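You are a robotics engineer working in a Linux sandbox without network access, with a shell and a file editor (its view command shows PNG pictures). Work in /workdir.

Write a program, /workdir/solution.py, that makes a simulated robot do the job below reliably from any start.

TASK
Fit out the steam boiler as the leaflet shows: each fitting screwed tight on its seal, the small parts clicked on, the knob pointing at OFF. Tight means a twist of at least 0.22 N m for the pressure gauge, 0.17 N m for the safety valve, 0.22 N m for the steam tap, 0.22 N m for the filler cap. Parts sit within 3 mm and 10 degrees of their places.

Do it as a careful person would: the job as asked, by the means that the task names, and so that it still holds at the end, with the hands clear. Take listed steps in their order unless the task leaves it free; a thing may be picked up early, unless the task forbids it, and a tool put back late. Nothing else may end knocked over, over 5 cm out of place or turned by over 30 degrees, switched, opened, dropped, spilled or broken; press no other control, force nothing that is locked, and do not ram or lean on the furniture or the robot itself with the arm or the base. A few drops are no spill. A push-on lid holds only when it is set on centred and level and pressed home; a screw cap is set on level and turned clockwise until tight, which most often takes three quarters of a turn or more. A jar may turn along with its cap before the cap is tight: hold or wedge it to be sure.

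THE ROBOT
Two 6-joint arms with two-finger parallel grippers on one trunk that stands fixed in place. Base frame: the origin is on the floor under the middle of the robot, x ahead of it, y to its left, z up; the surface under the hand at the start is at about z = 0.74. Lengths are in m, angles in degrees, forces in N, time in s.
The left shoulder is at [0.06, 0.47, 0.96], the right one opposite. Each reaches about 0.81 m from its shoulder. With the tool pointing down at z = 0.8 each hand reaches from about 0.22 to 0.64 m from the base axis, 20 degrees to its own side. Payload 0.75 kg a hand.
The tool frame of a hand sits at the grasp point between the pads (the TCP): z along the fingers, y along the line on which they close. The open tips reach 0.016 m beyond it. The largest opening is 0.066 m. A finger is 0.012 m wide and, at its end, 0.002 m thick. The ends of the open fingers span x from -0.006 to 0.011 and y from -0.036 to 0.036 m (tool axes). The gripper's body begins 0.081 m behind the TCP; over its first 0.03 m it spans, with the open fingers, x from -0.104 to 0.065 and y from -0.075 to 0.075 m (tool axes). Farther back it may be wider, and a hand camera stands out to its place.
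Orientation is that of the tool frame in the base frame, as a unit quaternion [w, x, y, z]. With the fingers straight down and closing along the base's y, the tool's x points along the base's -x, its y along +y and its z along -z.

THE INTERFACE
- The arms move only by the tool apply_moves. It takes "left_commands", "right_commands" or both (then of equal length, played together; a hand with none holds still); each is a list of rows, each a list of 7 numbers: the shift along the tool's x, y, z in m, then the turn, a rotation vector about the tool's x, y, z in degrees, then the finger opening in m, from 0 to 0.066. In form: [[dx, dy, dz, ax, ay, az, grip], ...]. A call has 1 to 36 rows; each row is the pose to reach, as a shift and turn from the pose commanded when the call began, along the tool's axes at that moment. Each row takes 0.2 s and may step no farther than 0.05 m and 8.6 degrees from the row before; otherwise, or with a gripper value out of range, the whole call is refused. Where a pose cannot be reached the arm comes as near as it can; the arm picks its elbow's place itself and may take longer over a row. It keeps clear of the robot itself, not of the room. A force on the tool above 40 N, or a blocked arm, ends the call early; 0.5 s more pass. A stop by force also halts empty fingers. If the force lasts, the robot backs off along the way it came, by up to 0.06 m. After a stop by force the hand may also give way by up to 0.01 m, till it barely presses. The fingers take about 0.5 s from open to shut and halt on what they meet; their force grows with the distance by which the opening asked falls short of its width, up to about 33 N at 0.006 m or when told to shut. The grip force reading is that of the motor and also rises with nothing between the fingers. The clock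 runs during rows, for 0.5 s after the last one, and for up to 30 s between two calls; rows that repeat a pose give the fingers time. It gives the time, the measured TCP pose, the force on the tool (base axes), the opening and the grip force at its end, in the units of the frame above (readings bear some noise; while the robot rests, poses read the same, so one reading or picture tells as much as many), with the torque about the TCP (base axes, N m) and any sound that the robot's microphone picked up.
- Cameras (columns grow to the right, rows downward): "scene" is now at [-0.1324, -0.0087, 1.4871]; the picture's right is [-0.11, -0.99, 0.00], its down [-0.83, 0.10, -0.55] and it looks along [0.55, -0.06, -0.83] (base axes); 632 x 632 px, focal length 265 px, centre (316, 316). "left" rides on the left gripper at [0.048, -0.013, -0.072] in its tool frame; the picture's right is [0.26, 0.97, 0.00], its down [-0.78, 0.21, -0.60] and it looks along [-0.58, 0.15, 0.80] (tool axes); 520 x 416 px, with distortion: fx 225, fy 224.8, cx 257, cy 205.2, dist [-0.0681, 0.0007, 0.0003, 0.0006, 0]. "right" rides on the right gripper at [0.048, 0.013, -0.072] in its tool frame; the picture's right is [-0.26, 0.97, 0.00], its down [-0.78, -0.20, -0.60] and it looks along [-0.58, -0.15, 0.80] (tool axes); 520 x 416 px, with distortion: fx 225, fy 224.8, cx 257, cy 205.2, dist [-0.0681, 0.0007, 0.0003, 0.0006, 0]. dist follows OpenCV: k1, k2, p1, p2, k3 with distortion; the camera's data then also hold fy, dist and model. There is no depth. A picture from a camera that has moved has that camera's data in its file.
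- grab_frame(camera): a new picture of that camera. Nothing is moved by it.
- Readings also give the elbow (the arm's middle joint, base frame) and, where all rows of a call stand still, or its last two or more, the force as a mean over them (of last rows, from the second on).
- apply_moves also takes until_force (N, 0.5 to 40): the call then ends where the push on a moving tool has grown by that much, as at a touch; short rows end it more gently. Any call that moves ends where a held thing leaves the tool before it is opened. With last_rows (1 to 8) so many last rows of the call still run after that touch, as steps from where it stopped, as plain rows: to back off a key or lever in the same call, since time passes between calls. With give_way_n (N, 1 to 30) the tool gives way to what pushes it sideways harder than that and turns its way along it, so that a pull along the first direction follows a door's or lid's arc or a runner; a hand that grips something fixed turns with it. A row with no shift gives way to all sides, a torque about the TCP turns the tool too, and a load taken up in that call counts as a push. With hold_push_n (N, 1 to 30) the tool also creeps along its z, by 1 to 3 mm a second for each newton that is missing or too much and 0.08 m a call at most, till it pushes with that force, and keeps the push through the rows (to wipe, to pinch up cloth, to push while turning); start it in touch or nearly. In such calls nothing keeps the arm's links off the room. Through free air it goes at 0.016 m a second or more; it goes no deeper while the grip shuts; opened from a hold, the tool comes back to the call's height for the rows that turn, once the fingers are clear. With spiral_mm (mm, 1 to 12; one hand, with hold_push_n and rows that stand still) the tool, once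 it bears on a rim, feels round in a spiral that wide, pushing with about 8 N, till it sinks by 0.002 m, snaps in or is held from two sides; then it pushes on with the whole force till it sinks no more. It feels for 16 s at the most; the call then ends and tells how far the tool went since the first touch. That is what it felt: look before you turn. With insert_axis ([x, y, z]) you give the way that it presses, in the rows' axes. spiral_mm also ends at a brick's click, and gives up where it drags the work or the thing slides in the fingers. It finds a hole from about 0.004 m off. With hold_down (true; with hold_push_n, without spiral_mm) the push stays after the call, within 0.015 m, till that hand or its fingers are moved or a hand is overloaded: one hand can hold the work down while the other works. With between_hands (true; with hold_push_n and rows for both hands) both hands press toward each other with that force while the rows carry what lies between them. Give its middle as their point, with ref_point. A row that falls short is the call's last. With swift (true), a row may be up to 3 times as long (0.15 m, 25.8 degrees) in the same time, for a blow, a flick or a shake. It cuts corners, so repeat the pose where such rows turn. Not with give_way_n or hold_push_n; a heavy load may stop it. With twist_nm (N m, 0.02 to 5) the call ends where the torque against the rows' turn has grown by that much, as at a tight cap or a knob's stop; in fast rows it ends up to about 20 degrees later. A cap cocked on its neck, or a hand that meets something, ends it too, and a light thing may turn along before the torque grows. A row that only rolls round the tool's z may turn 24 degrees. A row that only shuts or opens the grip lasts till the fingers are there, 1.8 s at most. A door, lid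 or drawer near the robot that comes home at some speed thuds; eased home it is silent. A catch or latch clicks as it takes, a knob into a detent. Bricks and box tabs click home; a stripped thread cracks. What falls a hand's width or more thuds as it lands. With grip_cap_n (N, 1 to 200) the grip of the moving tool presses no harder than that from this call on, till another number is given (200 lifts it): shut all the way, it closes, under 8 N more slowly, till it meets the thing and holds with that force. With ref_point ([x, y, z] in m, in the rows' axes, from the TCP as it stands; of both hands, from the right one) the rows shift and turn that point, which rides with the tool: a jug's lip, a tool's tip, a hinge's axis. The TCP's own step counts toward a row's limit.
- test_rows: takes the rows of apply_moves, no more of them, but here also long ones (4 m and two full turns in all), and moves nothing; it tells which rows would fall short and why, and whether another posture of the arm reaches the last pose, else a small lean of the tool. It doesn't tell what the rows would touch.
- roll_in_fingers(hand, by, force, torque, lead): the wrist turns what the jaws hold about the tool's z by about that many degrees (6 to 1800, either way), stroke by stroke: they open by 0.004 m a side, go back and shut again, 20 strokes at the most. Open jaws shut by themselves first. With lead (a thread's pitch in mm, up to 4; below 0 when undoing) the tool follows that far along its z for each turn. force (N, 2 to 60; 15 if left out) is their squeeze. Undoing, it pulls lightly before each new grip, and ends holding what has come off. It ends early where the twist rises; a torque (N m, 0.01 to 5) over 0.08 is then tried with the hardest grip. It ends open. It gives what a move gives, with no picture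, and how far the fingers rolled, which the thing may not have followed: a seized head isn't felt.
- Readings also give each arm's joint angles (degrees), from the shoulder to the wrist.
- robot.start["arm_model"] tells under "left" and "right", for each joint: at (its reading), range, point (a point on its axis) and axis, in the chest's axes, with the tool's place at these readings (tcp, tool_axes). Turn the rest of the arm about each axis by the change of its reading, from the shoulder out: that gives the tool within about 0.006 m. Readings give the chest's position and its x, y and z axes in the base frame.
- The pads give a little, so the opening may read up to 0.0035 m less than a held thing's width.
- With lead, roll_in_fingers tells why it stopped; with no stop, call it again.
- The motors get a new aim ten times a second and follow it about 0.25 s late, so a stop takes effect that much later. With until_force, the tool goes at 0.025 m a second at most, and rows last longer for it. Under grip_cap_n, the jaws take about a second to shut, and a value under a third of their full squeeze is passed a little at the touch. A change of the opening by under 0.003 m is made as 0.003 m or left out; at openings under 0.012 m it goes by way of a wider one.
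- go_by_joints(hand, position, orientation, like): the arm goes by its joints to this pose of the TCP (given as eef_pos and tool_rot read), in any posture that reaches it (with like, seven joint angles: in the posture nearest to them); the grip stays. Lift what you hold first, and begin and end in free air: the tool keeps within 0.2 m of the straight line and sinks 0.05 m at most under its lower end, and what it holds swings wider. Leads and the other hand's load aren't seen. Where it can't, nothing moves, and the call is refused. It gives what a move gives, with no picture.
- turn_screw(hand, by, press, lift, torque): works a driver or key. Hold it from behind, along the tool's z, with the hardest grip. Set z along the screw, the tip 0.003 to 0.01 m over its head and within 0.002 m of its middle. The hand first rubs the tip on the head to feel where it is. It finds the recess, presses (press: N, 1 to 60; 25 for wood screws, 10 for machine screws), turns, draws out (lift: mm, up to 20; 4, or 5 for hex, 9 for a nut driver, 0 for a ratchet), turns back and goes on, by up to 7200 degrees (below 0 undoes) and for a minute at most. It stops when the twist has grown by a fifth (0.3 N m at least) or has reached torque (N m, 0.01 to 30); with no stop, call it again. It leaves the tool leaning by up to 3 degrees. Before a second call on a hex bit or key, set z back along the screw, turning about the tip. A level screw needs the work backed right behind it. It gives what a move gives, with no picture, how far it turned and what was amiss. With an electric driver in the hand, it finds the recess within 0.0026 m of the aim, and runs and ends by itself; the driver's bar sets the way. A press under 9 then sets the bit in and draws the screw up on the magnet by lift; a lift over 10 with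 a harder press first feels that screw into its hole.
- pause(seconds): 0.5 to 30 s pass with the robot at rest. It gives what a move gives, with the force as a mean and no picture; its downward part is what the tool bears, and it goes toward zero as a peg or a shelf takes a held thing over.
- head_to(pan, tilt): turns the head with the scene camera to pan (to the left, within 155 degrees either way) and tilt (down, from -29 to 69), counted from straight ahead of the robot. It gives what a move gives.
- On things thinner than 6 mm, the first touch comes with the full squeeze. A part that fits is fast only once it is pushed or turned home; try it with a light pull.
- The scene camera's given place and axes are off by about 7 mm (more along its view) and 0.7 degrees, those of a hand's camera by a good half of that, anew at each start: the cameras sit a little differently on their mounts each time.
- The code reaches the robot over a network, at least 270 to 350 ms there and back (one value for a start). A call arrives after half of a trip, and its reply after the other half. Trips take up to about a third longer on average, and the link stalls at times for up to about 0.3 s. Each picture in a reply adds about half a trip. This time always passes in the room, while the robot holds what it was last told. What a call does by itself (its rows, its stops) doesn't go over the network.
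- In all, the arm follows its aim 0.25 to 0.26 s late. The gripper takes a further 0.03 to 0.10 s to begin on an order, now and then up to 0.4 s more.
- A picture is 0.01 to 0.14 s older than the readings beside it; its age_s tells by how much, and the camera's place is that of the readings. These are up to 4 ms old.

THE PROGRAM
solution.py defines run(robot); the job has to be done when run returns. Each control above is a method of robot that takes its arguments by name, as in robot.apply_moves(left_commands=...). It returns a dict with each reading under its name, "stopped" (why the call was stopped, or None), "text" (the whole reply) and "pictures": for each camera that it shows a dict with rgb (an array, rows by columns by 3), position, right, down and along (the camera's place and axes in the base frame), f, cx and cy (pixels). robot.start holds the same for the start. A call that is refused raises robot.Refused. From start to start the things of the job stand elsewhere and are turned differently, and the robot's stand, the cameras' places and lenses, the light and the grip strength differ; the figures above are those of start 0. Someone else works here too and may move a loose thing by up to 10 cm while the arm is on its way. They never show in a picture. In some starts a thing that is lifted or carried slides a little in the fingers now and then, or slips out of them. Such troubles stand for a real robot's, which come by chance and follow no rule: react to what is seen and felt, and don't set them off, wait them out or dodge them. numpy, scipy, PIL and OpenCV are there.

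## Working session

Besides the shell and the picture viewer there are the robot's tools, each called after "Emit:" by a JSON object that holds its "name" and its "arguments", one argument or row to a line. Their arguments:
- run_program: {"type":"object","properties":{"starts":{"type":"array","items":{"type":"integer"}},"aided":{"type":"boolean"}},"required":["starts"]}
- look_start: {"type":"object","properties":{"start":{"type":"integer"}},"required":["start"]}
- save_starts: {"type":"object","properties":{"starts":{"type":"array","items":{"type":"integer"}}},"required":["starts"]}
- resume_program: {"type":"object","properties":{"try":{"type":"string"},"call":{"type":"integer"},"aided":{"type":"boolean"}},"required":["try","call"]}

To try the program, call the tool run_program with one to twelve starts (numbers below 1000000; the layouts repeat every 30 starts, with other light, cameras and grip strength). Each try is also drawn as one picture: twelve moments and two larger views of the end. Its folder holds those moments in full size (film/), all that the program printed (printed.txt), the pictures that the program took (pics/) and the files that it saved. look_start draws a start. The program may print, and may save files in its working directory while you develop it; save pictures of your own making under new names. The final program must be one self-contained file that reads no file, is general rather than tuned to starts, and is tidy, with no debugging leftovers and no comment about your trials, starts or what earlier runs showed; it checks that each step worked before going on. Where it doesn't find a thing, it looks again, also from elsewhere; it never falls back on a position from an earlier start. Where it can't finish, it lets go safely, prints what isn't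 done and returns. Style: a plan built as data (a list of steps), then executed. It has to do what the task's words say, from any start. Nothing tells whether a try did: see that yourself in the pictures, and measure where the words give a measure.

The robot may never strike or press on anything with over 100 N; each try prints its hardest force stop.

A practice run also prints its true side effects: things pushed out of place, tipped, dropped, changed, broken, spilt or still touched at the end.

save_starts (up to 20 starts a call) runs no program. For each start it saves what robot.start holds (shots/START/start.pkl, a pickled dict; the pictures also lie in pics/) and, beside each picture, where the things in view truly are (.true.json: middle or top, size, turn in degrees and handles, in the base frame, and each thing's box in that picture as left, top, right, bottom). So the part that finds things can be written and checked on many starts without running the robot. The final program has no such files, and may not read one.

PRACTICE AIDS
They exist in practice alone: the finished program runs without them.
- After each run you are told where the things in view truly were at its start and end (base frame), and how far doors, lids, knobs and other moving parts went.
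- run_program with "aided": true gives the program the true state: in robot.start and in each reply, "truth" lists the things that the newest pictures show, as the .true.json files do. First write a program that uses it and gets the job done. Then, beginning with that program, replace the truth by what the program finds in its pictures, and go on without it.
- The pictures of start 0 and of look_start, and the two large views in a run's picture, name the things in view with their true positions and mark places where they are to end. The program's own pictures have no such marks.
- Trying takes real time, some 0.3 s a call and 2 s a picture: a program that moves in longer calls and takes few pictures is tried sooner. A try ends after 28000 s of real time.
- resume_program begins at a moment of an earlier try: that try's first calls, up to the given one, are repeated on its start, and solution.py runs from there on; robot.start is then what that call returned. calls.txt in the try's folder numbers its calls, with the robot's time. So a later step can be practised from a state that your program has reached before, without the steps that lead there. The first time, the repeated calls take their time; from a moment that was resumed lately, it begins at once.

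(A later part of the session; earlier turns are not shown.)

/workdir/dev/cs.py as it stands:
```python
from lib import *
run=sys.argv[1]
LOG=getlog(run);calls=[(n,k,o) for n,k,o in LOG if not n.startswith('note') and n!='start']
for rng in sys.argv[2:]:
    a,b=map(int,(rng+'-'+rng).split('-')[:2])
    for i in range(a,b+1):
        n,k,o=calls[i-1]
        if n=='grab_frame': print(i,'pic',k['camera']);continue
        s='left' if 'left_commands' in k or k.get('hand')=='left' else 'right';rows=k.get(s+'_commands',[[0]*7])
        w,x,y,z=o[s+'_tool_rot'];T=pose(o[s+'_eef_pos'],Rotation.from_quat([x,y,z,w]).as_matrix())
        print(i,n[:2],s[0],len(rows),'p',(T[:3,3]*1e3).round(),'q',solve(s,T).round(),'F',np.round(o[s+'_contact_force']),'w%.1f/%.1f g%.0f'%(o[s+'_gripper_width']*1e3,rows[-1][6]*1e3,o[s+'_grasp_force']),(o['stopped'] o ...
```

```bash
cd /workdir; cat src/b_arm.py
```

```text
# ---------------------------------------------------------------------------- the arms
# Joints: waist, shoulder, elbow, forearm roll, wrist pitch, wrist roll.

SIDES = ('left', 'right')
SIGN = {'left': 1, 'right': -1}
SHOULDER = {side: np.array([0.06, 0.47 * SIGN[side], 0.96]) for side in SIDES}
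UPPER_ARM, CRANK, FOREARM, HAND = np.hypot(0.3, 0.06), np.degrees(np.arctan2(0.06, 0.3)), 0.3, 0.2
LOWEST = np.array([-110, -70, 27, -160, 15, -168.0])
HIGHEST = np.array([110, 68, 165, 160, 119, 168.0])
STIFFNESS = np.array([120, 200, 400, 58, 200, 20.0])  # N m per radian
STRAIN = 18  # N upward, a reading that the joints' friction does not account for
STRETCHED = 43  # an elbow angle below which its friction reads as a force that may stop a slow move
WIDE = 0.066
TIP = np.array([0.0043, 0.0, 0.016])
RUB_LINES = np.array([0, 0, 0.7, 1.3, 1.9, 2.5, 3, 1.5, 0, -0.7, -1.3, -1.9, -2.5, -3, -3]) * MM


class Trouble(Exception):
    """A step went otherwise than planned."""


class Hopeless(Trouble):
    """A trouble that another try would not mend."""


def forward(side, q):
    """The tool pose at joint angles q."""
    q = np.moveaxis(np.asarray(q, float), -1, 0)
    return (shift(*SHOULDER[side]) @ rot('z', q[0]) @ rot('y', q[1]) @ shift(0.06, 0, 0.3) @ rot('y', q[2])
            @ shift(z=FOREARM) @ rot('z', q[3]) @ rot('y', q[4]) @ rot('z', q[5]) @ shift(z=HAND))


def solve(side, T):
    """The joint angles for tool pose T, with the elbow up and the wrist bent down."""
    wrist = T[..., :3, 3] - HAND * T[..., :3, 2] - SHOULDER[side]
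    cosine = ((wrist ** 2).sum(-1) - UPPER_ARM ** 2 - FOREARM ** 2) / (2 * UPPER_ARM * FOREARM)
    bend = np.arccos(np.clip(cosine, -1, 1))
    pitch = np.arctan2(norm(wrist[..., :2], axis=-1), wrist[..., 2]) \
        - np.arctan2(FOREARM * np.sin(bend), UPPER_ARM + FOREARM * np.cos(bend))
    waist, shoulder, elbow = heading(wrist), np.degrees(pitch) - CRANK, np.degrees(bend) + CRANK
    M = rot('y', -shoulder - elbow) @ rot('z', -waist) @ T
    return np.stack([waist, shoulder, elbow, heading(M[..., :2, 2]), tilt_of(M),
                     heading(M[..., 2, :2] * [-1, 1])], -1)


def slack(q):
    """Degrees left to the nearest working limit of a joint; negative beyond one."""
    return np.minimum(q - LOWEST, HIGHEST - q).min(-1)


def jacobian(side, q, point):
    """How a point on the tool shifts, and the tool turns, for a degree of each joint."""
    T = forward(side, np.vstack([q, q + 0.01 * np.eye(6)])) @ pose(point)
    return np.stack([gap(moved, T[0]) * 100 for moved in T[1:]], 1)


def stiff_step(side, q, point, move):
    """The joint step that shifts a point on the tool while the elbow stays still."""
    return np.linalg.pinv(jacobian(side, q, point)[:3] * [1, 1, 0, 1, 1, 0]) @ move


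def nominal_mount(side):
    s = SIGN[side]
    axes = np.array([[0.2572 * s, 0.9663, 0], [-0.7755, 0.2064 * s, -0.5966], [-0.5765, 0.1534 * s, 0.8026]])
    return pose([0.048, -0.013 * s, -0.072], Rotation.from_matrix(axes.T).as_matrix())


def servo_model(q):
    """How far each joint sags from its aim, and how far friction makes it trail."""
    _, shoulder, elbow, roll, pitch, _ = np.moveaxis(np.radians(q), -1, 0)
    sine, cosine = np.sin(shoulder + elbow), np.cos(shoulder + elbow)
    upper, fore, one = 0.06 * np.cos(shoulder) + 0.3 * np.sin(shoulder), 0.3 * sine, np.ones(np.shape(roll))
    hand = HAND * (sine * np.cos(pitch) + cosine * np.sin(pitch) * np.cos(roll))
    sag = [0 * one, 0.03 + 3.83 * upper + 2.31 * fore + 1.71 * hand, -0.35 + 2.43 * fore + 0.19 * hand,
           -2.7 * HAND * sine * np.sin(pitch) * np.sin(roll), 1.2 * hand, 0 * one]
    friction = [0.12 * one, 0.5 + 1.46 * upper + 1.36 * fore + 0.51 * hand, 0.05 + 1.68 * fore - 1.92 * hand,
                0.2 * one, 0.3 * one, 0.25 * one]
    return np.stack(sag, -1), np.stack(friction, -1)


class Arm:
    """One arm: what it was told, what it reads, and where it truly is."""

    def __init__(self, robot, side, pair):
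        self.robot, self.side, self.pair = robot, side, pair
        self.offset = np.zeros(6)
        self.mount, self.stand = nominal_mount(side), np.eye(4)
        self.aim, self.in_step = None, False
        self.lean = np.zeros(6)
        self.grip = self.spread = WIDE
        self.held = self.grasp = self.in_hand = None
        self.clicks = 0
        self.take_reading(robot.start)

    def take_reading(self, reply):
        w, x, y, z = reply[self.side + '_tool_rot']
        read = pose(reply[self.side + '_eef_pos'], Rotation.from_quat([x, y, z, w]).as_matrix())
        self.read = solve(self.side, read)
        self.width, self.squeeze = reply[self.side + '_gripper_width'], reply[self.side + '_grasp_force']
        self.force, self.torque = (np.array(reply[self.side + name]) for name in ('_contact_force', '_ft_torque'))
        self.stop, self.reply = reply['stopped'] or '', reply
        self.in_step &= not self.stop  # a stop of either arm resets what both were told
        self.clicks += bool(re.search('heard.*(snap|click)', reply['text']))

    def call(self, control, **arguments):
        try:
            reply = getattr(self.robot, control)(**arguments)
        except self.robot.Refused as refusal:
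            raise Trouble(f'the {self.side} arm refused a move: {refusal}') from refusal
        for arm in self.pair.values():
            arm.take_reading(reply)

    @property
    def cradling(self):
        return self.held is not None and self.grasp.hold.loose

    @property
    def misled(self):
        """Whether the last stop may have been brought on by the joints' friction alone."""
        return 'force' in self.stop and self.q[2] < STRETCHED and self.force[2] < STRAIN

    @property
    def q(self):
        return self.read + self.offset

    @property
    def tool(self):
        return self.tool_at(self.q)

    def tool_at(self, q):
        return self.stand @ forward(self.side, q)

    def joints_for(self, T):
        return solve(self.side, inverse(self.stand) @ T)

    def jump(self, q):
        """Goes by the joints through free air, which also makes the commanded pose known."""
        aim = q - self.offset - servo_model(q)[0]
        T = forward(self.side, aim)
        x, y, z, w = Rotation.from_matrix(T[:3, :3]).as_quat()
        like = np.insert(aim * [-SIGN[self.side], 1, 1, -SIGN[self.side], 1, -SIGN[self.side]], 2, 0)
        self.call('go_by_joints', hand=self.side, position=T[:3, 3].tolist(), orientation=[w, x, y, z],
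                  like=like.tolist())
        self.aim = self.read - servo_model(self.q)[0] if self.stop else aim
        self.in_step, self.lean = not self.stop, np.zeros(6)

    def command(self, aims, pace=1.0, wait=0, **options):
        """Plays a path of commanded joint angles; pace is the share of the top speed."""
        aims = np.vstack([self.aim, aims])
        T = forward(self.side, aims)
        swing = Rotation.from_matrix(np.swapaxes(T[:-1, :3, :3], 1, 2) @ T[1:, :3, :3]).magnitude()
        lengths = np.maximum.reduce([norm(np.diff(T[:, :3, 3], axis=0), axis=1) / 0.042, np.degrees(swing) / 7.6,
                                     np.abs(np.diff(aims, axis=0)).max(1) / 10]) / pace
        lengths = np.maximum(lengths, -np.diff(aims[:, 2]) / np.interp(aims[1:, 2], (50, 85), (3, 10)))  # stretch slowly
        clock = np.r_[0, np.cumsum(lengths + 1e-9)]
        ticks = np.linspace(0, clock[-1], int(clock[-1]) + 2)[1:]
        aims = np.stack([np.interp(ticks, clock, joint) for joint in aims.T], 1)
        aims = np.vstack([aims, np.tile(aims[-1], (wait, 1))])
        while len(aims):
            steps = inverse(forward(self.side, self.aim)) @ forward(self.side, aims[:36])
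            turns = turn_of(steps[:, :3, :3])
            count = 1 + int(np.cumprod(norm(np.diff(turns, axis=0), axis=1) < 8.5).sum())
            rows = np.c_[steps[:, :3, 3], turns, np.full(len(steps), self.grip)][:count]
            lead = self.aim - self.read
            self.call('apply_moves', **{self.side + '_commands': rows.tolist()}, **options)
            if self.held is not None and self.grip > 0 and 'left the tool' in self.stop:  # a lightly held ring rattles
                row = re.search(r'row (\d+)', self.stop)
                aims, lean = aims[min(int(row[1]) if row else count, len(aims) - 1):], self.lean
                self.jump(self.q)
                self.lean = lean
            elif self.stop or 'out of reach' in self.reply['text']:
                self.aim = self.read + (-servo_model(self.q)[0] if self.stop else np.clip(lead, -2, 2))
                self.in_step = False
                return False
            else:
                self.aim, aims = aims[count - 1], aims[count:]
        return True

    def insist(self, went):
        if not went:
            raise Trouble(f'the {self.side} arm was stopped: {self.stop or "out of reach"}')

    def follow(self, path, **options):
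        """Leads the joints along a path of true angles, allowing for their sag and friction."""
        path = np.vstack([self.q, path])
        leans = [self.lean]
        for step in np.diff(path, axis=0):
            leans.append(np.clip(leans[-1] + step / 0.2, -1, 1))
        path, leans = np.insert(path, 1, path[0], 0), np.insert(leans, 1, leans[1], 0)
        sag, friction = servo_model(path)
        aims = path - self.offset - sag + 0.85 * friction * leans
        aims += (self.aim - aims[0]) * np.exp(-norm(path - path[0], axis=1, keepdims=True) / 40)
        self.lean = leans[-1]
        return self.command(aims[1:], **options)

    def glide(self, path, pace):
        """Follows a path through free air, taking it up again where the friction of a stretched arm has stopped it."""
        for _ in range(5):
            if self.follow(path, pace=pace):
                return True
            path = path[min(np.abs(path - self.q).sum(1).argmin() + 1, len(path) - 1):]
            if not self.misled and not ('force' in self.stop and self.q[2] < 70 and path[-1, 2] < STRETCHED):
                break
            self.lean, pace = np.zeros(6), min(pace, 0.5)
        return False

    def slide(self, T, pace):
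        """Moves the tool along a straight line."""
        path = self.joints_for(between(self.tool, T)[1:])
        if slack(path).min() < min(-5, slack(self.q) - 1):
            raise Trouble('the arm cannot reach that far')
        return self.glide(path, pace)

    def bear(self, T, point, force):
        """Aims at T, and beyond it by as much as makes a point on the tool push straight down with this force."""
        q = self.joints_for(T)
        sag, friction = servo_model(q)
        torques = np.degrees(jacobian(self.side, self.q, point)[:3]).T @ (-UP * force)
        lead = np.degrees(torques / STIFFNESS) + 0.85 * friction * np.eye(6)[1]
        return self.command([q - self.offset - sag + lead], pace=0.15)

    def relax(self):
        """Makes the arm carry just its own weight where it is."""
        self.lean = np.zeros(6)
        self.command([self.read - servo_model(self.q)[0]], pace=0.3)
        self.check_aim()

    def check_aim(self):
        """An arm that bears on nothing is close to its aim, unless an overload has reset that without a word."""
        sag, friction = servo_model(self.q)
        if np.any(np.abs(self.read - sag - self.aim)[:3] > np.abs(friction[:3]) + 1.2):
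            self.aim, self.in_step = self.read - sag, False

    def step_to(self, aim, way=1):
        """Takes a small step; a shoulder that is to go that way is first led to where it stops sticking."""
        if way * (aim[1] - self.aim[1]) > 0:
            sag, friction = servo_model(self.q)
            aim[1] += way * max(0, way * (self.read - sag - self.aim)[1] + 0.85 * friction[1])
            self.lean[1] = way
        self.insist(self.command([aim], wait=1) or self.misled)

    def step_down(self, error, drop, point):
        """Sinks by a step, and takes out most of what a point on the tool is off sideways and in its attitude."""
        aim = self.tool_at(self.aim)
        step = error * [0.6, 0.6, 0, 0.4, 0.4, 0.4] - drop * np.eye(6)[2]
        self.step_to(self.joints_for(nudge(aim, step, apply(aim, point))))

    def inch(self, error, drop, point):
        """A finer step: down or up by the shoulder alone, and sideways by the wrist, which has the least play."""
        rates, step = jacobian(self.side, self.q, point)[:3], np.zeros(6)
        across = error[:2] * 0.9 / max(1, norm(error[:2]) / (2 * MM))
        way = np.sign(drop)
        step[1] = way * max(0, way * np.linalg.solve(rates[:, [1, 3, 4]], np.r_[across, -drop])[0])
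        step[3:5] = np.linalg.solve(rates[:2, 3:5], across - rates[:2, 1] * step[1])
        self.step_to(self.aim + np.clip(step, -3, 3), way)

    def twist(self, T):
        """The torque on the hand about the axis of pose T, with the joints' friction in it."""
        return (self.torque + np.cross(self.tool[:3, 3] - T[:3, 3], self.force)) @ T[:3, 2]

    def error(self, T, point):
        return gap(T @ pose(point), self.tool @ pose(point))

    def home_in(self, T, point, across):
        """Comes down on T till a point on the tool is no farther off sideways than that, or a few steps at that
        height have not got it there."""
        heights = []
        while len(heights) < 18 and np.sum(np.less(heights, 3 * MM)) < 10 and self.force[2] < STRAIN:
            error = self.error(T, point)
            heights.append(-error[2])
            if heights[-1] < MM and norm(error[:2]) < across:
                return
            if heights[-1] > 3 * MM and len(heights) > 4 and heights[-5] - heights[-1] < 1.2 * MM:
                break
            drop = np.clip(0.65 * heights[-1], 0, (6 if heights[-1] > 0.012 else 3.5) * MM) * (heights[-1] > 0.6 * MM)
            (self.step_down if heights[-1] > 4 * MM and self.q[2] > STRETCHED else self.inch)(error, drop, point)
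        if self.error(T, point)[2] < -4 * MM:
            raise Trouble(f'something is in the way of the {self.side} hand')

    def sink(self, T, point, patience=3):
        """Sinks toward T till it is there or bears lightly on something; returns the height left."""
        heights = [-self.error(T, point)[2]]
        while heights[-1] > 0.5 * MM and self.force[2] < STRAIN \
                and (len(heights) <= patience or heights[-1 - patience] - heights[-1] > 1.5 * MM):
            self.inch(self.error(T, point), np.clip(heights[-1], 1.2 * MM, 2.5 * MM), point)
            heights.append(-self.error(T, point)[2])
        return heights[-1]

    def creep(self, goal, point):
        """Leads a point on the tool toward a goal in small steps, minding its height most and its track least.
        The elbow stays still, and the shoulder, which moves in jerks, is spared."""
        error = goal - apply(self.tool, point)
        way = unit(error)
        care = 0.4 * np.eye(3) + 0.6 * np.outer(way, way) + np.outer(UP, UP)
        for _ in range(int(norm(error) / (4 * MM)) + 3):
            if error @ way > 2 * MM:
                rates = np.vstack([care @ jacobian(self.side, self.q, point)[:3], np.diag([1, 8, 999, 1, 1, 999]) * MM])
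                move = 0.6 * error + way * (min(error @ way, 6 * MM) - 0.6 * error @ way)
                step = np.linalg.pinv(rates)[:, :3] @ care @ move
                self.step_to(self.aim + step, np.sign(step[1]) * (abs(step[1]) > 0.25))
                error = goal - apply(self.tool, point)

    def ease_up(self, height, point):
        """Lifts a point on the tool straight up, step by step."""
        T = above(self.tool, height)
        for _ in range(10):
            if self.error(T, point)[2] > 0:
                self.inch(self.error(T, point), -3 * MM, point)

    def rub(self, T, point):
        """Rubs a point on the tool to and fro over T, line by line, till it drops; returns T moved to that place.
        The shoulder stays as it is, and so does its light push."""
        along = unit(self.tool[:3, 1] * [1, 1, 0])
        axes, weights = np.array([np.cross(along, UP), along]), np.array([5000] * 3 + [1] * 3)
        moves = (np.linalg.pinv(weights[:, None] * jacobian(self.side, self.q, point) * [1, 0, 1, 1, 1, 1]) * weights)[:, :3]
        first = error = self.error(T, point)
        aim, lag, play = self.aim + moves @ (first[:3] * [1, 1, 0]), 0.0, np.array([2.5, -2.5]) * MM
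        for i, line in enumerate(RUB_LINES):
            wanted = np.array([line, (-1) ** i * 3 * MM])
            self.insist(self.command([aim + moves @ axes.T @ (wanted + [lag, play[i % 2]])], pace=0.06))
            error = self.error(T, point)
            if error[2] - first[2] > 1.6 * MM:
                break
            short = wanted + axes @ error[:3]
            lag, play[i % 2] = np.clip([lag + 0.6 * short[0], play[i % 2] + short[1]], -0.009, 0.009)
        self.insist(self.command([aim - moves @ (error[:3] * [1, 1, 0])], pace=0.1))
        return pose(-error[:3] * [1, 1, 0]) @ T

    def push(self, T, point, hardest, enough=99):
        """Pushes down ever harder, till there is a click or it bears at T with enough force; returns the height
        left."""
        force, clicks, counter = 3, self.clicks, np.zeros(3)
        left = self.sink(T, point)
        while force <= hardest and self.clicks == clicks:
            went = self.bear(pose(counter) @ above(T, left - 0.002), point, force)
            error = self.error(T, point)[:3]
            before, left, counter = left, -error[2], np.clip(counter + error * [0.7, 0.7, 0], -0.005, 0.005)
            if not went or left < -2.5 * MM or left < 2 * MM and before - left < 0.3 * MM and force >= enough:
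                break
            force += 3 * (before - left < 2.5 * MM)
        self.relax()
        return left
```

```bash
cd /workdir; cat src/i_grasps.py
```

```text
# ---------------------------------------------------------------------------- choosing how to take a thing

HOVER = 0.04
DESCENT = list(shift(z=np.array([0, 0.015, HOVER])))
REGRASP_COST = 2.0
TAKEABLE = 4.0
SHOVE, LOW_SHOVE = 0.035, 0.009
PRYING = 0.036
ATTITUDES = np.random.default_rng(0).uniform((0, -55, 0), (68, 55, 360), (600, 3))
Grasp = namedtuple('Grasp', 'arm hold tool point index')
Pusher = namedtuple('Pusher', 'arm width end load')
Shove = namedtuple('Shove', 'cost pusher tool way', defaults=[None] * 3)


def awkwardness(arm, tools, width, bulks, moves=DESCENT):
    """The cost of each tool pose, with these moves from it; infinite where there is no reach or no room."""
    cost = (angle_between(tools[:, :3, 2], -UP) / 60) ** 2
    cost[cost > 1.4] = np.inf
    spare, room = np.full(len(tools), 99.0), np.full(len(tools), 1.0)
    q = arm.joints_for(tools)
    cost += ramp(q[:, 2], 70, 40) ** 2 + ramp(q[:, 4], 35, 15) ** 2
    for move in moves:
        open_ = np.isfinite(cost)
        spare[open_] = np.minimum(spare[open_], slack(arm.joints_for(move @ tools[open_])))
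        cost[spare < 0] = np.inf
    for move in moves:
        open_ = np.isfinite(cost)
        if open_.any():
            room[open_] = np.minimum(room[open_], clearance(move @ tools[open_], hand_balls(width), bulks))
        cost[room < 1.5 * MM] = np.inf
    return cost + ramp(spare, 16, 0) ** 2 + 2 * ramp(room, 9 * MM, 0) ** 2


def pusher(arm, rake=None, in_hand=None):
    """A hand's shut fingertips, or the top end of a part that it holds by the foot."""
    if rake is None:
        return Pusher(arm, 0, TIP - 4 * MM * UP, hand_balls(0)[:12])
    return Pusher(arm, rake.holds[-1].width, apply(in_hand, (rake.height - 3 * MM) * UP), rake.surface(in_hand)[24::2])


class Planner(Mover):
    """Chooses the arm, the grasp, and any shove or stop on the table by which a thing gets to its place."""

    def grasp_costs(self, holds, T, bulks, play=0.005, dropping=False):
        """The cost of each grasp on a thing at pose T, by arm, hold, lean and azimuth."""
        costs = np.full((2, len(holds), len(LEANS), len(AZIMUTHS)), np.inf, np.float32)
        for i, arm in enumerate(self.arms.values()):
            for j, hold in enumerate(holds):
                tools = (T @ hold.drops if dropping else T) @ hold.tools[hold.fits.any(1)]
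                costs[i, j, hold.fits.any(1)] = awkwardness(arm, tools.reshape(-1, 4, 4), hold.opening(play),
                                                            bulks).reshape(tools.shape[:2]) + 0.3 * j * (not hold.aside)
                costs[i, j] += 0.8 * hold.loose * ramp(np.abs(LEANS[:, None] + 15), 15, 35)  # the camera should face it
        return costs

    def grasp_at(self, holds, index):
        side, kind, lean, azimuth = index
        hold = holds[kind]
        return Grasp(self.arms[SIDES[side]], hold, hold.tools[lean, azimuth], hold.points[lean], tuple(index))

    def best_grasp(self, hold, T, bulks, across):
        """The easiest grasp without play; its fingers close square to a level direction, if one is given."""
        costs = self.grasp_costs([hold], T, bulks, 0) + 5 * ((T @ hold.tools)[..., :3, 1] @ across) ** 2
        if np.isinf(costs.min()):
            raise Trouble('there is no room for a hand')
        return self.grasp_at([hold], np.unravel_index(costs.argmin(), costs.shape))

    def by_spin(self, thing, T, spins, bulks, dropping=False):
        """The poses that T gives at these steps of spin, and what each grasp costs there."""
        costs = self.grasp_costs(thing.holds, T, bulks, 0.004, dropping)
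        return [(T @ rot('z', AZIMUTHS[k]), np.roll(costs, -k, -1)) for k in spins]

    def free_spots(self, thing, bulks):
        """Free places on the table: one between the arms and one in front of each."""
        points = np.c_[GRID[8::3, ::3].reshape(-1, 2), np.full(GRID[8::3, ::3].size // 2, TABLE + 0.01)]
        inland = -TABLE_TOP.moved(self.boiler).distance(points) - 0.015
        room = np.min([inland] + [bulk.distance(points) for bulk in bulks], 0) - thing.shape.radius
        crowding = np.where(room > 0.006, 0.08 * ramp(room, 0.05, 0), np.inf)
        far = [norm(points - SHOULDER[side], axis=1) for side in SIDES]
        wishes = [np.maximum(*far)] + [norm(points[:, :2] - (0.42, 0.33 * SIGN[side]), axis=1) / 3 for side in SIDES]
        return [points[np.argmin(wish + crowding), :2] for wish in wishes]

    def stops(self, thing, bulks, dropping, tilts=None):
        """The poses in which the thing could be set down on its way, with the grasps' costs."""
        found = []
        for x, y in self.free_spots(thing, bulks):
            for tilt in tilts or thing.tilts:
                T = thing.resting(tilt, 0, 0, TABLE)
                spins = [k for k, spin in enumerate(AZIMUTHS) if thing.lowest(T @ rot('z', spin)) > TABLE - 2 * MM]
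                for yaw in [0] if tilt == 0 else range(0, 360 * (tilt < 160), 30):
                    found += self.by_spin(thing, shift(x, y) @ rot('z', yaw) @ T, spins, bulks, dropping)
        return found

    def taking_costs(self, thing, T, bulks):
        """The costs of the grasps that fit. A rising hand strays along its reach, so rings are best pinched across it;
        a tilted one is best taken at its top."""
        ground = self.floors(apply(T, thing.middle)[:2], thing.radius).min()
        T = above(T, np.clip(ground - thing.lowest(T), 0, 3 * MM))
        costs = np.where([hold.fits for hold in thing.holds], self.grasp_costs(thing.holds, T, bulks), np.inf)
        for j, hold in enumerate(thing.holds):
            for i, side in enumerate(SIDES * hold.loose):
                costs[i, j] += ((T @ hold.tools)[..., :3, 1] @ unit(T[:3, 3] - SHOULDER[side])) ** 2 \
                    + 20 * ramp(tilt_of(T), 22, 40)
            if hold.aside:
                heights = apply(T @ rot('z', AZIMUTHS), (0, hold.aside * MM, 0))[:, 2]
                costs[:, j] += np.inf if on_peg(thing, T, 15) else 2.5 * ramp(heights.max() - heights, 0, 6 * MM)
        return costs

    def plan_transfer(self, thing, goals, bulks):
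        """The first carry of the cheapest way to one of the goals: its cost, the grasp, the pose to set the
        thing at, and whether that is a goal."""
        taking = self.taking_costs(thing, thing.T, bulks)
        own = np.where([[hold.fits for hold in thing.holds]] * 2, 0, np.inf).astype(np.float32)
        for side, kind, lean, _ in thing.failed:
            own[side, kind, max(lean - 1, 0):lean + 2] += 1.2
        places, onward = goals, 2 * np.array([cost for _, cost in goals]) + own
        if (taking + onward).min() > REGRASP_COST + 1:
            stops = self.stops(thing, bulks, False)
            places, retaking = goals + stops, np.array([cost for _, cost in stops]) + own
            setting = np.array([cost for _, cost in self.stops(thing, bulks, True)]) + own \
                if thing.is_ring else retaking
            for _ in range(2):
                rest = (retaking + onward.min(0)).min((1, 2, 3, 4), keepdims=True)
                onward = np.vstack([onward[:len(goals)], setting + rest + REGRASP_COST])
        total = taking + onward
        place, *index = np.unravel_index(total.argmin(), total.shape)
        return total.min(), self.grasp_at(thing.holds, index), places[place][0], place < len(goals)

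    def plan_pry(self, ring, under, bulks):
        """The arm, its fingertip, and the tool poses that take this tip that far under the ring's edge, up and across
        the peg, in a level frame whose y points to that edge."""
        frames, options = shift(*ring.T[:2, 3], TABLE + PEG_SEAT) @ rot('z', AZIMUTHS), []
        after = [min(self.taking_costs(ring, T, bulks).min(), 9) for T in frames @ leaning(ring)]
        path = shift(0, ring.radius - np.array([-4 * MM, under, under + 6 * MM, under + 0.014]),
                     np.array([-4.5, -4.5, 6.5, 11]) * MM)
        for arm in self.arms.values():
            for s in (1, -1):
                tip = TIP + [0, s * PRYING / 2, 0]
                tools = path @ rot('x', 135) @ rot('z', 90 + 90 * s) @ pose(-tip)
                costs = np.maximum(*(awkwardness(arm, frames @ tools[i], PRYING, bulks) for i in (0, -1))) \
                    + after + frames[:, :3, 1] @ (10 * ring.T[:3, 2] - 2500 * norm(self.dragged) * self.dragged)
                options.append((costs.min(), arm, tip, tools, frames[costs.argmin()]))
        cost, *best = min(options, key=lambda option: option[0])
        if np.isinf(cost):
            raise Trouble(f'no hand can get under the {ring.name}')
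        return best

    def escapes(self, thing, bulks):
        """The straight ways along which a thing could slide to where it can be taken: cost, direction and length.
        Those that lead close by something cost more."""
        points, found = thing.surface(above(thing.T, 3 * MM))[:, :3], []
        edge = (BOILER_TOP if thing.centre[2] > self.boiler[2, 3] else TABLE_TOP).moved(self.boiler)
        least = min(0, *(bulk.distance(points).min() for bulk in bulks)) - MM
        brink = max(-0.015, edge.distance(points).max())
        for way in rot('z', AZIMUTHS)[:, :3, 0]:
            cost = 0
            for length in np.arange(0.02, 0.2, 0.02):
                swept = points + way * np.array([length, length - 0.01])[:, None, None]
                room = min(bulk.distance(swept).min() for bulk in bulks)
                if room < least or edge.distance(swept).max() > brink:
                    break
                cost += 0.5 + 0.4 * ramp(room, 0.025, 0)
                taking = self.taking_costs(thing, pose(way * length) @ thing.T, bulks).min()
                if taking < TAKEABLE - 0.4:
                    found.append((cost + taking / 2, way, length))
                    break
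        return sorted(found, key=lambda escape: escape[0])

    def shove_at(self, pusher, thing, T, way, bulks):
        """The easiest shove along a way for a thing at pose T: low down and with room to spare, if that can be.
        It is sought over the hand's attitude, and the pusher's height and its distance from the thing.
        A ring that lies flat is dragged by its hole."""
        arm, own, foot = pusher.arm, [bulk.moved(T) for bulk in thing.bulks], apply(T, thing.shape.centre)
        foot[2] = thing.lowest(T)
        behind, height = np.mgrid[:60, :70].reshape(2, -1, 1) * MM
        inside = np.min([bulk.distance(foot - behind * way + height * UP) for bulk in own], 0) < 0
        flank = behind[inside].max(initial=0)
        highest = height[inside & (behind[:, 0] > flank - 1.5 * MM)].max(initial=LOW_SHOVE + 3 * MM) - 3 * MM
        balls = np.vstack([pusher.load, hand_balls(pusher.width)])
        if lies_flat(thing, T):
            own, flank, highest = [], -max(0.01, thing.radius - 0.005), LOW_SHOVE

        def judged(x):
            gap_, rise = np.clip(x[:, 3:], (0.01, LOW_SHOVE), (0.025, highest)).T
            tools = from_above(arm.side, foot - np.outer(flank + gap_, way) + np.outer(rise, UP), *x.T[:3]) @ pose(-pusher.end)
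            room = (slack(arm.joints_for(tools)) + 1) * 2 * MM
            checks = [(0 * UP, bulks, MM), (way * SHOVE * 0.7, bulks, 0)]
            for move, obstacles, less in checks + [(lift * UP, own, 4 * MM) for lift in (0, 0.015) if own]:
                open_ = room > -0.012
                room[open_] = np.minimum(room[open_], clearance(pose(move) @ tools[open_], balls, obstacles, 0.012) - less)
            cost = (x[:, 0] / 70) ** 2 + 70 * (rise - LOW_SHOVE) + 30 * gap_ + 2 * ramp(room, 8 * MM, 0) ** 2
            return cost + np.maximum(-room, 0) / MM, room, tools

        seeds = np.c_[ATTITUDES, np.full(len(ATTITUDES), 0.013), np.resize([LOW_SHOVE, highest, highest], len(ATTITUDES))]
        costs, room, _ = judged(seeds)
        if room.max() > -0.009:
            x, _ = search(lambda x: -judged(x)[0], np.diag([5, 8, 12, 0.003, 0.005]) ** 2, seeds[np.argsort(costs)[:12]], 5)
            (cost,), (room,), (tool,) = judged(x[None])
            if room > -3 * MM:
                return Shove(cost, pusher, tool, way)
        return Shove(np.inf)

    def plan_shove(self, pushers, thing, escapes, bulks):
        """The first shove along the cheapest escape that one of these pushers can see through."""
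        best = Shove(np.inf)
        for (cost, way, length), pusher_ in product(escapes, pushers):
            if cost + 0.5 < best.cost:
                first = last = self.shove_at(pusher_, thing, thing.T, way, bulks)
                if cost + first.cost / 2 < best.cost and length > 0.05:
                    last = self.shove_at(pusher_, thing, pose(way * (length - 0.025)) @ thing.T, way, bulks)
                best = min(best, first._replace(cost=cost + max(first.cost, last.cost) / 2), key=lambda shove: shove.cost)
        return best

    def rake_costs(self, rake, thing, escapes, bulks):
        """For each grasp on the rake, the cost of shoving the thing clear with it; the straighter it is held the better."""
        hold, costs = rake.holds[-1], np.full((2, len(rake.holds), len(LEANS), len(AZIMUTHS)), np.inf, np.float32)
        for (i, arm), (lean, next_lean) in product(enumerate(self.arms.values()), ((0, 1), (-1, -2))):
            cost = self.plan_shove([pusher(arm, rake, inverse(hold.tools[lean, 0]))], thing, escapes, bulks).cost
            costs[i, -1, lean], costs[i, -1, next_lean] = cost, cost + 0.4
        return costs - min(costs.min(), 99)
```

View /tmp/m.png

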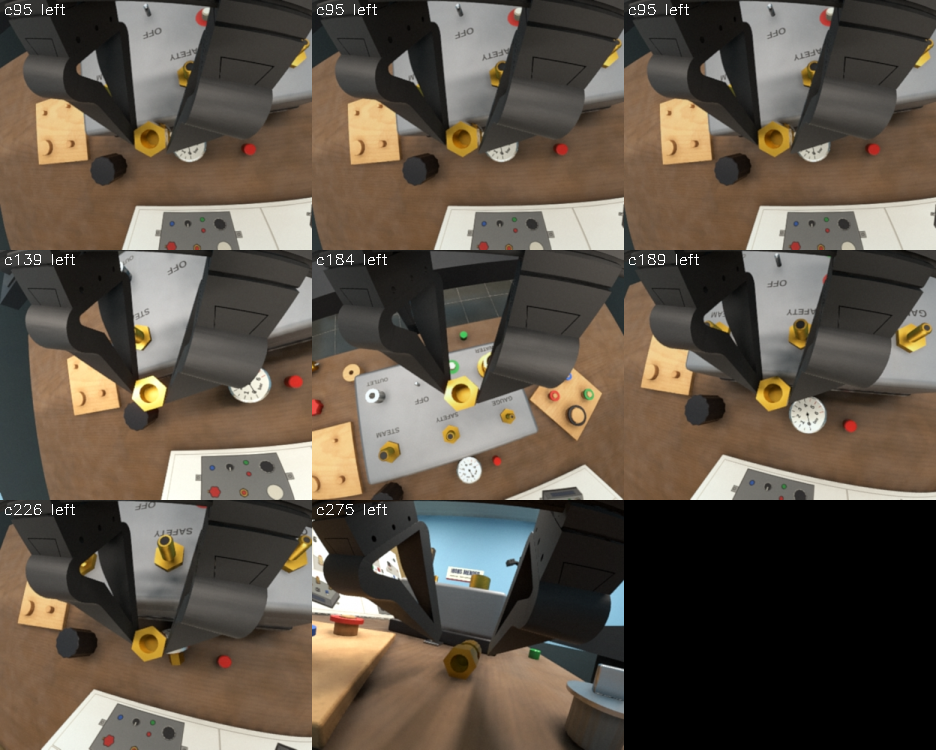

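```bash
cd /workdir; sed -n 76,211p src/f_things.py
```

```text
        self.any_spin, self.widest = skew == 90, 0.015 if roll else 2 * (abs(aside) - 1.5) * MM if aside else WIDE
        edge = shift(y=-aside * MM)
        drop = edge @ rot('x', roll / 2) @ inverse(edge) if roll else shift(z=max(0, 1 - low) * MM)
        self.drops = rot('z', AZIMUTHS) @ drop @ rot('z', -AZIMUTHS)

    def opening(self, play):
        return min(self.widest, self.width + 2 * play)


class Thing:
    """Something on the table: how it looks, the room it takes, and how a hand may take it."""

    def __init__(self, name, colour, solids, bulks, tilts=(0,), period=0, holds=(), squeeze=30, spanner=None):
        self.name, self.colour, self.shape, self.bulks, self.holds = name, colour, Shape(*solids), bulks, holds
        self.tilts = tilts            # of its axis, in the poses in which it can rest; the usual one first
        self.habit = 0.1              # how much better a fit has to be to make an unusual tilt believed
        self.period = period          # its look repeats after this turn about its axis; 0 if it is round
        self.squeeze = squeeze        # N, with which it is carried
        self.spanner = spanner        # the hold with which it is pulled tight, if its first one would slip
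        self.whole = self.shape       # what it looks like with all that it carries at the start
        self.middle = self.patch(colour)
        self.clues = {colour: None}   # colours that give it away, each with the part to look for if not the whole
        if colour == PALE:            # a dial may face away, and then its foot shows
            self.clues[BRASS] = Shape(*(solid for solid in solids if solid.material != PALE))
        self.radius, _, self.height = self.shape.corners.max(0)
        self.is_ring = name in PEG_SEATS
        self.haunts, self.expected = [], []  # the poses in which it is looked for first: on its site, and where it was
        self.T, self.fitted, self.jammed, self.clicked = None, False, False, False
        self.misses, self.turned = 0, 0
        self.trying, self.failed = [], []  # the grasp in use, and those with which something went wrong
        self.tried_at = []                 # where it has not come up since it was last held or shoved
        if not self.is_ring:
            for hold in holds:
                gaps = clearance(shift(z=2) @ hold.tools, hand_balls(hold.opening(0.002)),
                                 [bulk.moved(shift(z=2)) for bulk in bulks])
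                hold.fits &= gaps.reshape(hold.fits.shape) > 0

    def patch(self, colour):
        """The point on its axis round which it has this colour."""
        return UP * self.shape.skin[0][self.shape.skin[2] == colour, 2].mean()

    @property
    def centre(self):
        return apply(self.T, self.middle)

    def resting(self, tilt, x, y, floor):
        """Its pose when it rests at that tilt with its middle over x, y."""
        T = max(rot('y', tilt) @ rot('z', np.arange(0, 360, 30)) @ pose(-self.middle), key=self.lowest)
        return shift(x, y, floor - self.lowest(T)) @ T

    def surface(self, T):
        """Points on its outside at pose T, as balls of no size."""
        points = np.vstack([bulk.moved(T).surface() for bulk in self.bulks])
        return np.c_[points, np.zeros(len(points))]

    def lowest(self, T):
        return apply(T, self.shape.corners)[:, 2].min()


def seal(name, colour, inner, outer):
    """A small ring is cradled between the fingertips, a large one taken by its wall; one that leans, by its faces."""
    if inner < 8:
        holds = [Hold(low, 2 * outer - 2.1, depth, leans=(0, 55), loose=True) for low, depth in ((-4, 6), (0.2, 3))]
    else:
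        holds = [Hold(1.4, 6.5, 3, aside=s * (outer - 3.5), leans=(0, 55)) for s in (1, -1)]
    holds += [Hold(0.5, 5, 1.5, aside=s * (outer - 3), roll=s * 72, leans=(0, 0)) for s in (1, -1)]
    return Thing(name, colour, washer(colour, inner, outer, 4), [post(outer, 0, 4)], holds=holds, squeeze=20)


def lens(name, colour, radius):
    return Thing(name, colour, [drum(colour, radius - 0.2, 0, 17, 1.5)], [post(radius, 0, 17)], (0, 90, 180),
                 holds=[Hold(6, 2 * radius, high=15)])


SEAL_PEGS = {'black seal': ((-35, -35), 18.2), 'green seal': ((35, -35), 7.7), 'blue seal': ((35, 40), 4.0),
             'red seal': ((-35, 40), 5.7)}
PEG_SEAT = 0.022
PEG_SEATS = {name: shift(x * MM, y * MM, PEG_SEAT) for name, ((x, y), _) in SEAL_PEGS.items()}
FITTING_PEGS = [((40, 38), 18), ((-39, 39), 7.5), ((-39, -45), 4.5), ((40, -45), 6)]
RAKES = ('safety valve', 'steam tap')  # their last hold is the one for raking
SPOUT = shift(z=0.03) @ rot('y', 90)


def laden(board, rings):
    return Shape(*board.shape.solids, *(solid.moved(PEG_SEATS[ring.name]) for ring in rings for solid in ring.shape.solids))


def make_things():
    """Everything that lies about, in the order in which it is best looked for."""
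    board = block(WOOD, (-80, 80), (-80, 80), (0, 10))
    pegs = [solid for at, radius in SEAL_PEGS.values()
            for solid in (drum(WOOD, radius + 3.7, 10, 22, at=at), drum(WOOD, radius, 22, 27.6, at=at))]
    lobes = [drum(RED, 6.4, 0, 16, at=rot('z', a)[:2, 0] * 13.6, sides=14) for a in range(0, 360, 60)]
    things = [
        Thing('seal board', WOOD, [board] + pegs, [slab((-80, 80), (-80, 80), (0, 10))]
              + [bulk for at, radius in SEAL_PEGS.values()
                 for bulk in (post(radius + 3.7, 10, 22, at), post(radius, 22, 27.6, at))], period=360),
        Thing('fitting board', WOOD, [board] + [drum(VAGUE, radius, 10, 20, at=at) for at, radius in FITTING_PEGS],
              [slab((-80, 80), (-80, 80), (0, 10))] + [post(radius, 10, 20, at) for at, radius in FITTING_PEGS],
              period=360),
        Thing('stopper stand', WOOD, [drum(WOOD, 22, 0, 20), drum(HOLE, 5, 20, 20.05)], [post(22, 0, 20)]),
        seal('black seal', BLACK, 19.8, 25.8), seal('green seal', GREEN, 9.05, 15.05),
        seal('red seal', RED, 7.25, 13.35), seal('blue seal', BLUE, 5.55, 11.75),
        Thing('filler cap', BLACK, [drum(BLACK, 25, 0, 46, 0.8, sides=32)], [post(25, 0, 46)], (0, 90, 180),
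              holds=[Hold(30, 49.6, 7, high=34)]),
        Thing('pressure gauge', PALE,
              [drum(BRASS, 11.5, 0, 22, sides=6, phase=30), drum(BRASS, 6.5, 22, 27.5),
               drum(VAGUE, 24.75, 27.5, 45, 1.6, sides=32), drum(PALE, 22.4, 45, 45.05, sides=32)],
              [post(11.5, 0, 27.5), post(24.8, 27.5, 45)], (0, 63, 90, 180), 60, [Hold(31, 49.5, high=43)]),
        Thing('strainer', STEEL,
              [drum(VAGUE, 12.5, 0, 22), drum(STEEL, 18, 22, 24, sides=32), block(VAGUE, (-7, 7), (-2.5, 2.5), (24, 38))],
              [post(12.5, 0, 22), post(18, 22, 24), slab((-7, 7), (-2.5, 2.5), (24, 38))], (0, 80), 180,
              [Hold(27.5, 5, 4.5, 0), Hold(6, 25, leans=(80, 135))]),
        Thing('red handwheel', RED, [drum(RED, 20, 0, 16, sides=6)] + lobes, [post(19, 0, 16)], (0, 90, 180), 60,
              [Hold(4, 38, high=14)]),
        Thing('safety valve', BRASS,
              [drum(BRASS, 13, 0, 18, sides=6, phase=30), drum(BRASS, 10.45, 18, 30.1),
               lathe(BRASS, [(12.5, 30.1), (12.5, 53.8), (6.3, 57)]), drum(RED, 3, 57, 62, sides=14),
               drum(RED, 6.55, 62, 66), drum(HOLE, 6.8, -0.05, 0)],
              [post(12.7, 0, 54), post(6.6, 54, 66)], (89, 0), 60,
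              [Hold(40, 25), Hold(31, 25), Hold(1, 27, leans=(135, 150), high=11)], spanner=Hold(5, 27)),
        Thing('steam tap', BRASS,
              [drum(BRASS, 14.75, 0, 18, sides=6, phase=30), drum(BRASS, 12.15, 18, 45.9, 0.65),
               drum(STEEL, 2.8, 45.9, 57.5, 0.7, sides=14), drum(HOLE, 8.4, -0.05, 0),
               lathe(BRASS, [(5.1, 10), (5.2, 20), (4, 25.8)], sides=14, frame=SPOUT)],
              [post(14.5, 0, 18), post(12.2, 18, 46), post(3, 46, 58), post(5.5, 0, 26).moved(SPOUT)], (95, 0), 360,
              [Hold(37.5, 24.3), Hold(1, 30, leans=(135, 150), high=11)], spanner=Hold(5, 30.5, skew=15)),
        Thing('heat knob', BLACK,
              [drum(BLACK, 16.4, 0, 20, 0.9), block(WHITE, (0.8, 15.1), (-2.15, 2.15), (20, 20.1))],
              [post(16.4, 0, 20)], (0, 90, 180), 360, [Hold(7, 32.8, high=17)]),
        Thing('blue stopper', BLUE, [lathe(STEEL, [(3.2, 0), (4.2, 1), (4.2, 16.2)]), drum(BLUE, 10, 16.2, 36, 0.7)],
              [post(4.2, 0, 16), post(10, 16, 36)], (91, 180), holds=[Hold(23, 20, high=33)]),
        lens('green lens', GREEN, 10), lens('red lens', RED, 8.5)]
    things = {thing.name: thing for thing in things}
    things['seal board'].whole = laden(things['seal board'], [things[name] for name in PEG_SEATS])
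    return things
```

```bash
cd /workdir; for f in runs/0[789][0-9]_*/trace.txt; do s=${f#runs/}; s=${s%/trace.txt}; n=${s#*start}; grep '^  shove' $f | grep -v seal | awk -v s=$s -v l=$((n%30)) '{k=$2" "$3; for(i=1;i<=NF;i++) if($i=="rake"||$i=="tips") m=$i; c[k" "m]++} END{o="";for(k in c) o=o"; "k" "c[k]; if(o!="") print l, s, o}'; done | sort -n | cut -c1-150; cd dev; python cs.py 098_start182 143-153 | cut -c1-120;  python cs.py 098_start184 187-200 | cut -c1-120
```

```text
0 086_start60 ; red lens rake 1
0 089_start60 ; red lens rake 3
0 094_start180 ; red lens rake 3
1 086_start61 ; steam tap rake 5
1 090_start91 ; steam tap rake 2
1 094_start181 ; steam tap rake 9
2 086_start62 ; safety valve tips 2
2 089_start62 ; steam tap rake 8
2 098_start182 ; steam tap rake 7; steam tap tips 3
4 086_start64 ; blue stopper tips 1; red lens rake 2; pressure gauge rake 5
4 089_start64 ; blue stopper tips 1; red lens tips 3; red lens rake 1; pressure gauge rake 5
4 090_start94 ; blue stopper tips 1; red lens rake 2; pressure gauge rake 5
4 098_start184 ; red lens rake 2; pressure gauge rake 4
5 083_start65 ; pressure gauge tips 1; green lens rake 2
5 090_start95 ; pressure gauge tips 1; green lens rake 1
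5 094_start185 ; pressure gauge tips 1; green lens rake 2
7 089_start67 ; safety valve tips 1; red lens rake 2
7 095_start187 ; heat knob tips 1
7 098_start187 ; safety valve tips 2; red lens rake 3
10 086_start70 ; pressure gauge rake 4
10 090_start100 ; pressure gauge tips 3; pressure gauge rake 10
10 098_start190 ; pressure gauge rake 8
11 086_start71 ; steam tap rake 2
11 094_start191 ; strainer c160 tips 1; strainer c255 tips 1; strainer c199 tips 1; strainer c122 tips 1; steam tap tips 1
12 089_start72 ; strainer c76 rake 1; strainer c261 rake 1; strainer c302 rake 1; strainer c176 rake 1; strainer c218 rake 1
12 090_start102 ; strainer c671 tips 1; strainer c613 tips 1; strainer c654 tips 1; strainer c65 rake 1; strainer c748 tips 1; strainer c102 rake 1
13 083_start73 ; blue stopper tips 1
14 086_start74 ; filler cap tips 1; blue stopper tips 2; filler cap rake 3; green lens rake 1
15 083_start75 ; safety valve tips 3
15 091_start135 ; safety valve tips 1; blue stopper tips 1
16 086_start76 ; steam tap rake 6
16 089_start76 ; steam tap rake 2
16 095_start196 ; green lens tips 1
18 086_start78 ; pressure gauge rake 4
18 089_start78 ; pressure gauge tips 4; pressure gauge rake 1
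18 090_start108 ; pressure gauge tips 2
24 086_start84 ; steam tap rake 7; pressure gauge tips 1
28 089_start88 ; pressure gauge rake 1
28 090_start118 ; pressure gauge rake 4
143 ap r 7 p [686. -74. 856.] q [ 27.  63.  41.  47.  29. -58.] F [ 12.   4. -10.] w27.4/0.0 g32 
144 ap r 2 p [686. -74. 858.] q [ 27.  63.  42.  48.  29. -59.] F [10.  4. -4.] w27.4/0.0 g32 
145 pic right
146 ap r 2 p [684. -75. 856.] q [ 27.  63.  42.  47.  29. -58.] F [14.  6. -3.] w27.4/0.0 g32 
147 ap r 2 p [683. -76. 852.] q [ 27.  63.  42.  45.  30. -58.] F [-9. -3. -1.] w27.4/0.0 g32 
148 ap r 2 p [681. -75. 851.] q [ 27.  63.  42.  44.  30. -58.] F [-13.  -8.   2.] w27.4/0.0 g32 
149 ap r 2 p [684. -73. 855.] q [ 27.  63.  42.  46.  29. -58.] F [-6. -4.  3.] w27.4/0.0 g33 
150 ap r 2 p [684. -73. 852.] q [ 27.  64.  42.  46.  29. -58.] F [-12.  -6.   6.] w27.4/0.0 g32 
151 ap r 2 p [686. -73. 849.] q [ 27.  64.  42.  47.  28. -58.] F [-4. -2.  4.] w27.4/0.0 g32 
152 ap r 2 p [684. -74. 846.] q [ 27.  64.  42.  47.  29. -58.] F [-16.  -6.   4.] w27.4/0.0 g32 
153 ap r 2 p [685. -78. 844.] q [ 27.  64.  42.  46.  29. -59.] F [-12.  -4.   4.] w27.4/0.0 g33 
187 ap l 20 p [596.  41. 887.] q [-42.  60.  29.  13.  62. 139.] F [-25.  22.  -2.] w23.8/0.0 g33 
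188 ap l 2 p [596.  42. 880.] q [-42.  61.  30.  13.  62. 140.] F [ 24. -21.  -1.] w23.8/0.0 g33 
189 pic left
190 ap l 2 p [597.  44. 871.] q [-41.  61.  31.  12.  61. 139.] F [ 15. -14.   2.] w23.8/0.0 g33 
191 ap l 2 p [599.  43. 874.] q [-41.  61.  30.  12.  60. 139.] F [-5.  5.  1.] w23.8/0.0 g33 
192 ap l 2 p [599.  43. 874.] q [-41.  61.  30.  12.  60. 139.] F [-24.  22.  -1.] w23.8/0.0 g33 
193 ap l 2 p [601.  41. 872.] q [-41.  61.  31.  12.  59. 139.] F [ 2. -3.  3.] w23.8/0.0 g33 
194 ap l 2 p [602.  45. 868.] q [-41.  61.  31.  12.  59. 139.] F [ 8. -8.  4.] w23.8/0.0 g34 
195 ap l 2 p [604.  50. 866.] q [-40.  61.  31.  11.  59. 139.] F [-16.  14.   0.] w23.8/0.0 g33 
196 ap l 2 p [606.  55. 865.] q [-40.  62.  30.  11.  60. 139.] F [-5.  4.  2.] w23.8/0.0 g33 
197 ap l 2 p [607.  60. 860.] q [-40.  62.  30.  11.  61. 139.] F [ 6. -6.  4.] w23.8/0.0 g33 
198 ap l 2 p [610.  66. 856.] q [-39.  62.  30.  10.  61. 139.] F [-10.   9.   1.] w23.8/0.0 g33 
199 ap l 2 p [614.  71. 855.] q [-38.  62.  30.   9.  61. 139.] F [-7.  6.  1.] w23.8/0.0 g33 
200 ap l 2 p [615.  72. 854.] q [-38.  62.  31.   9.  60. 139.] F [ 20. -18.  10.] w23.8/0.0 g33 
```

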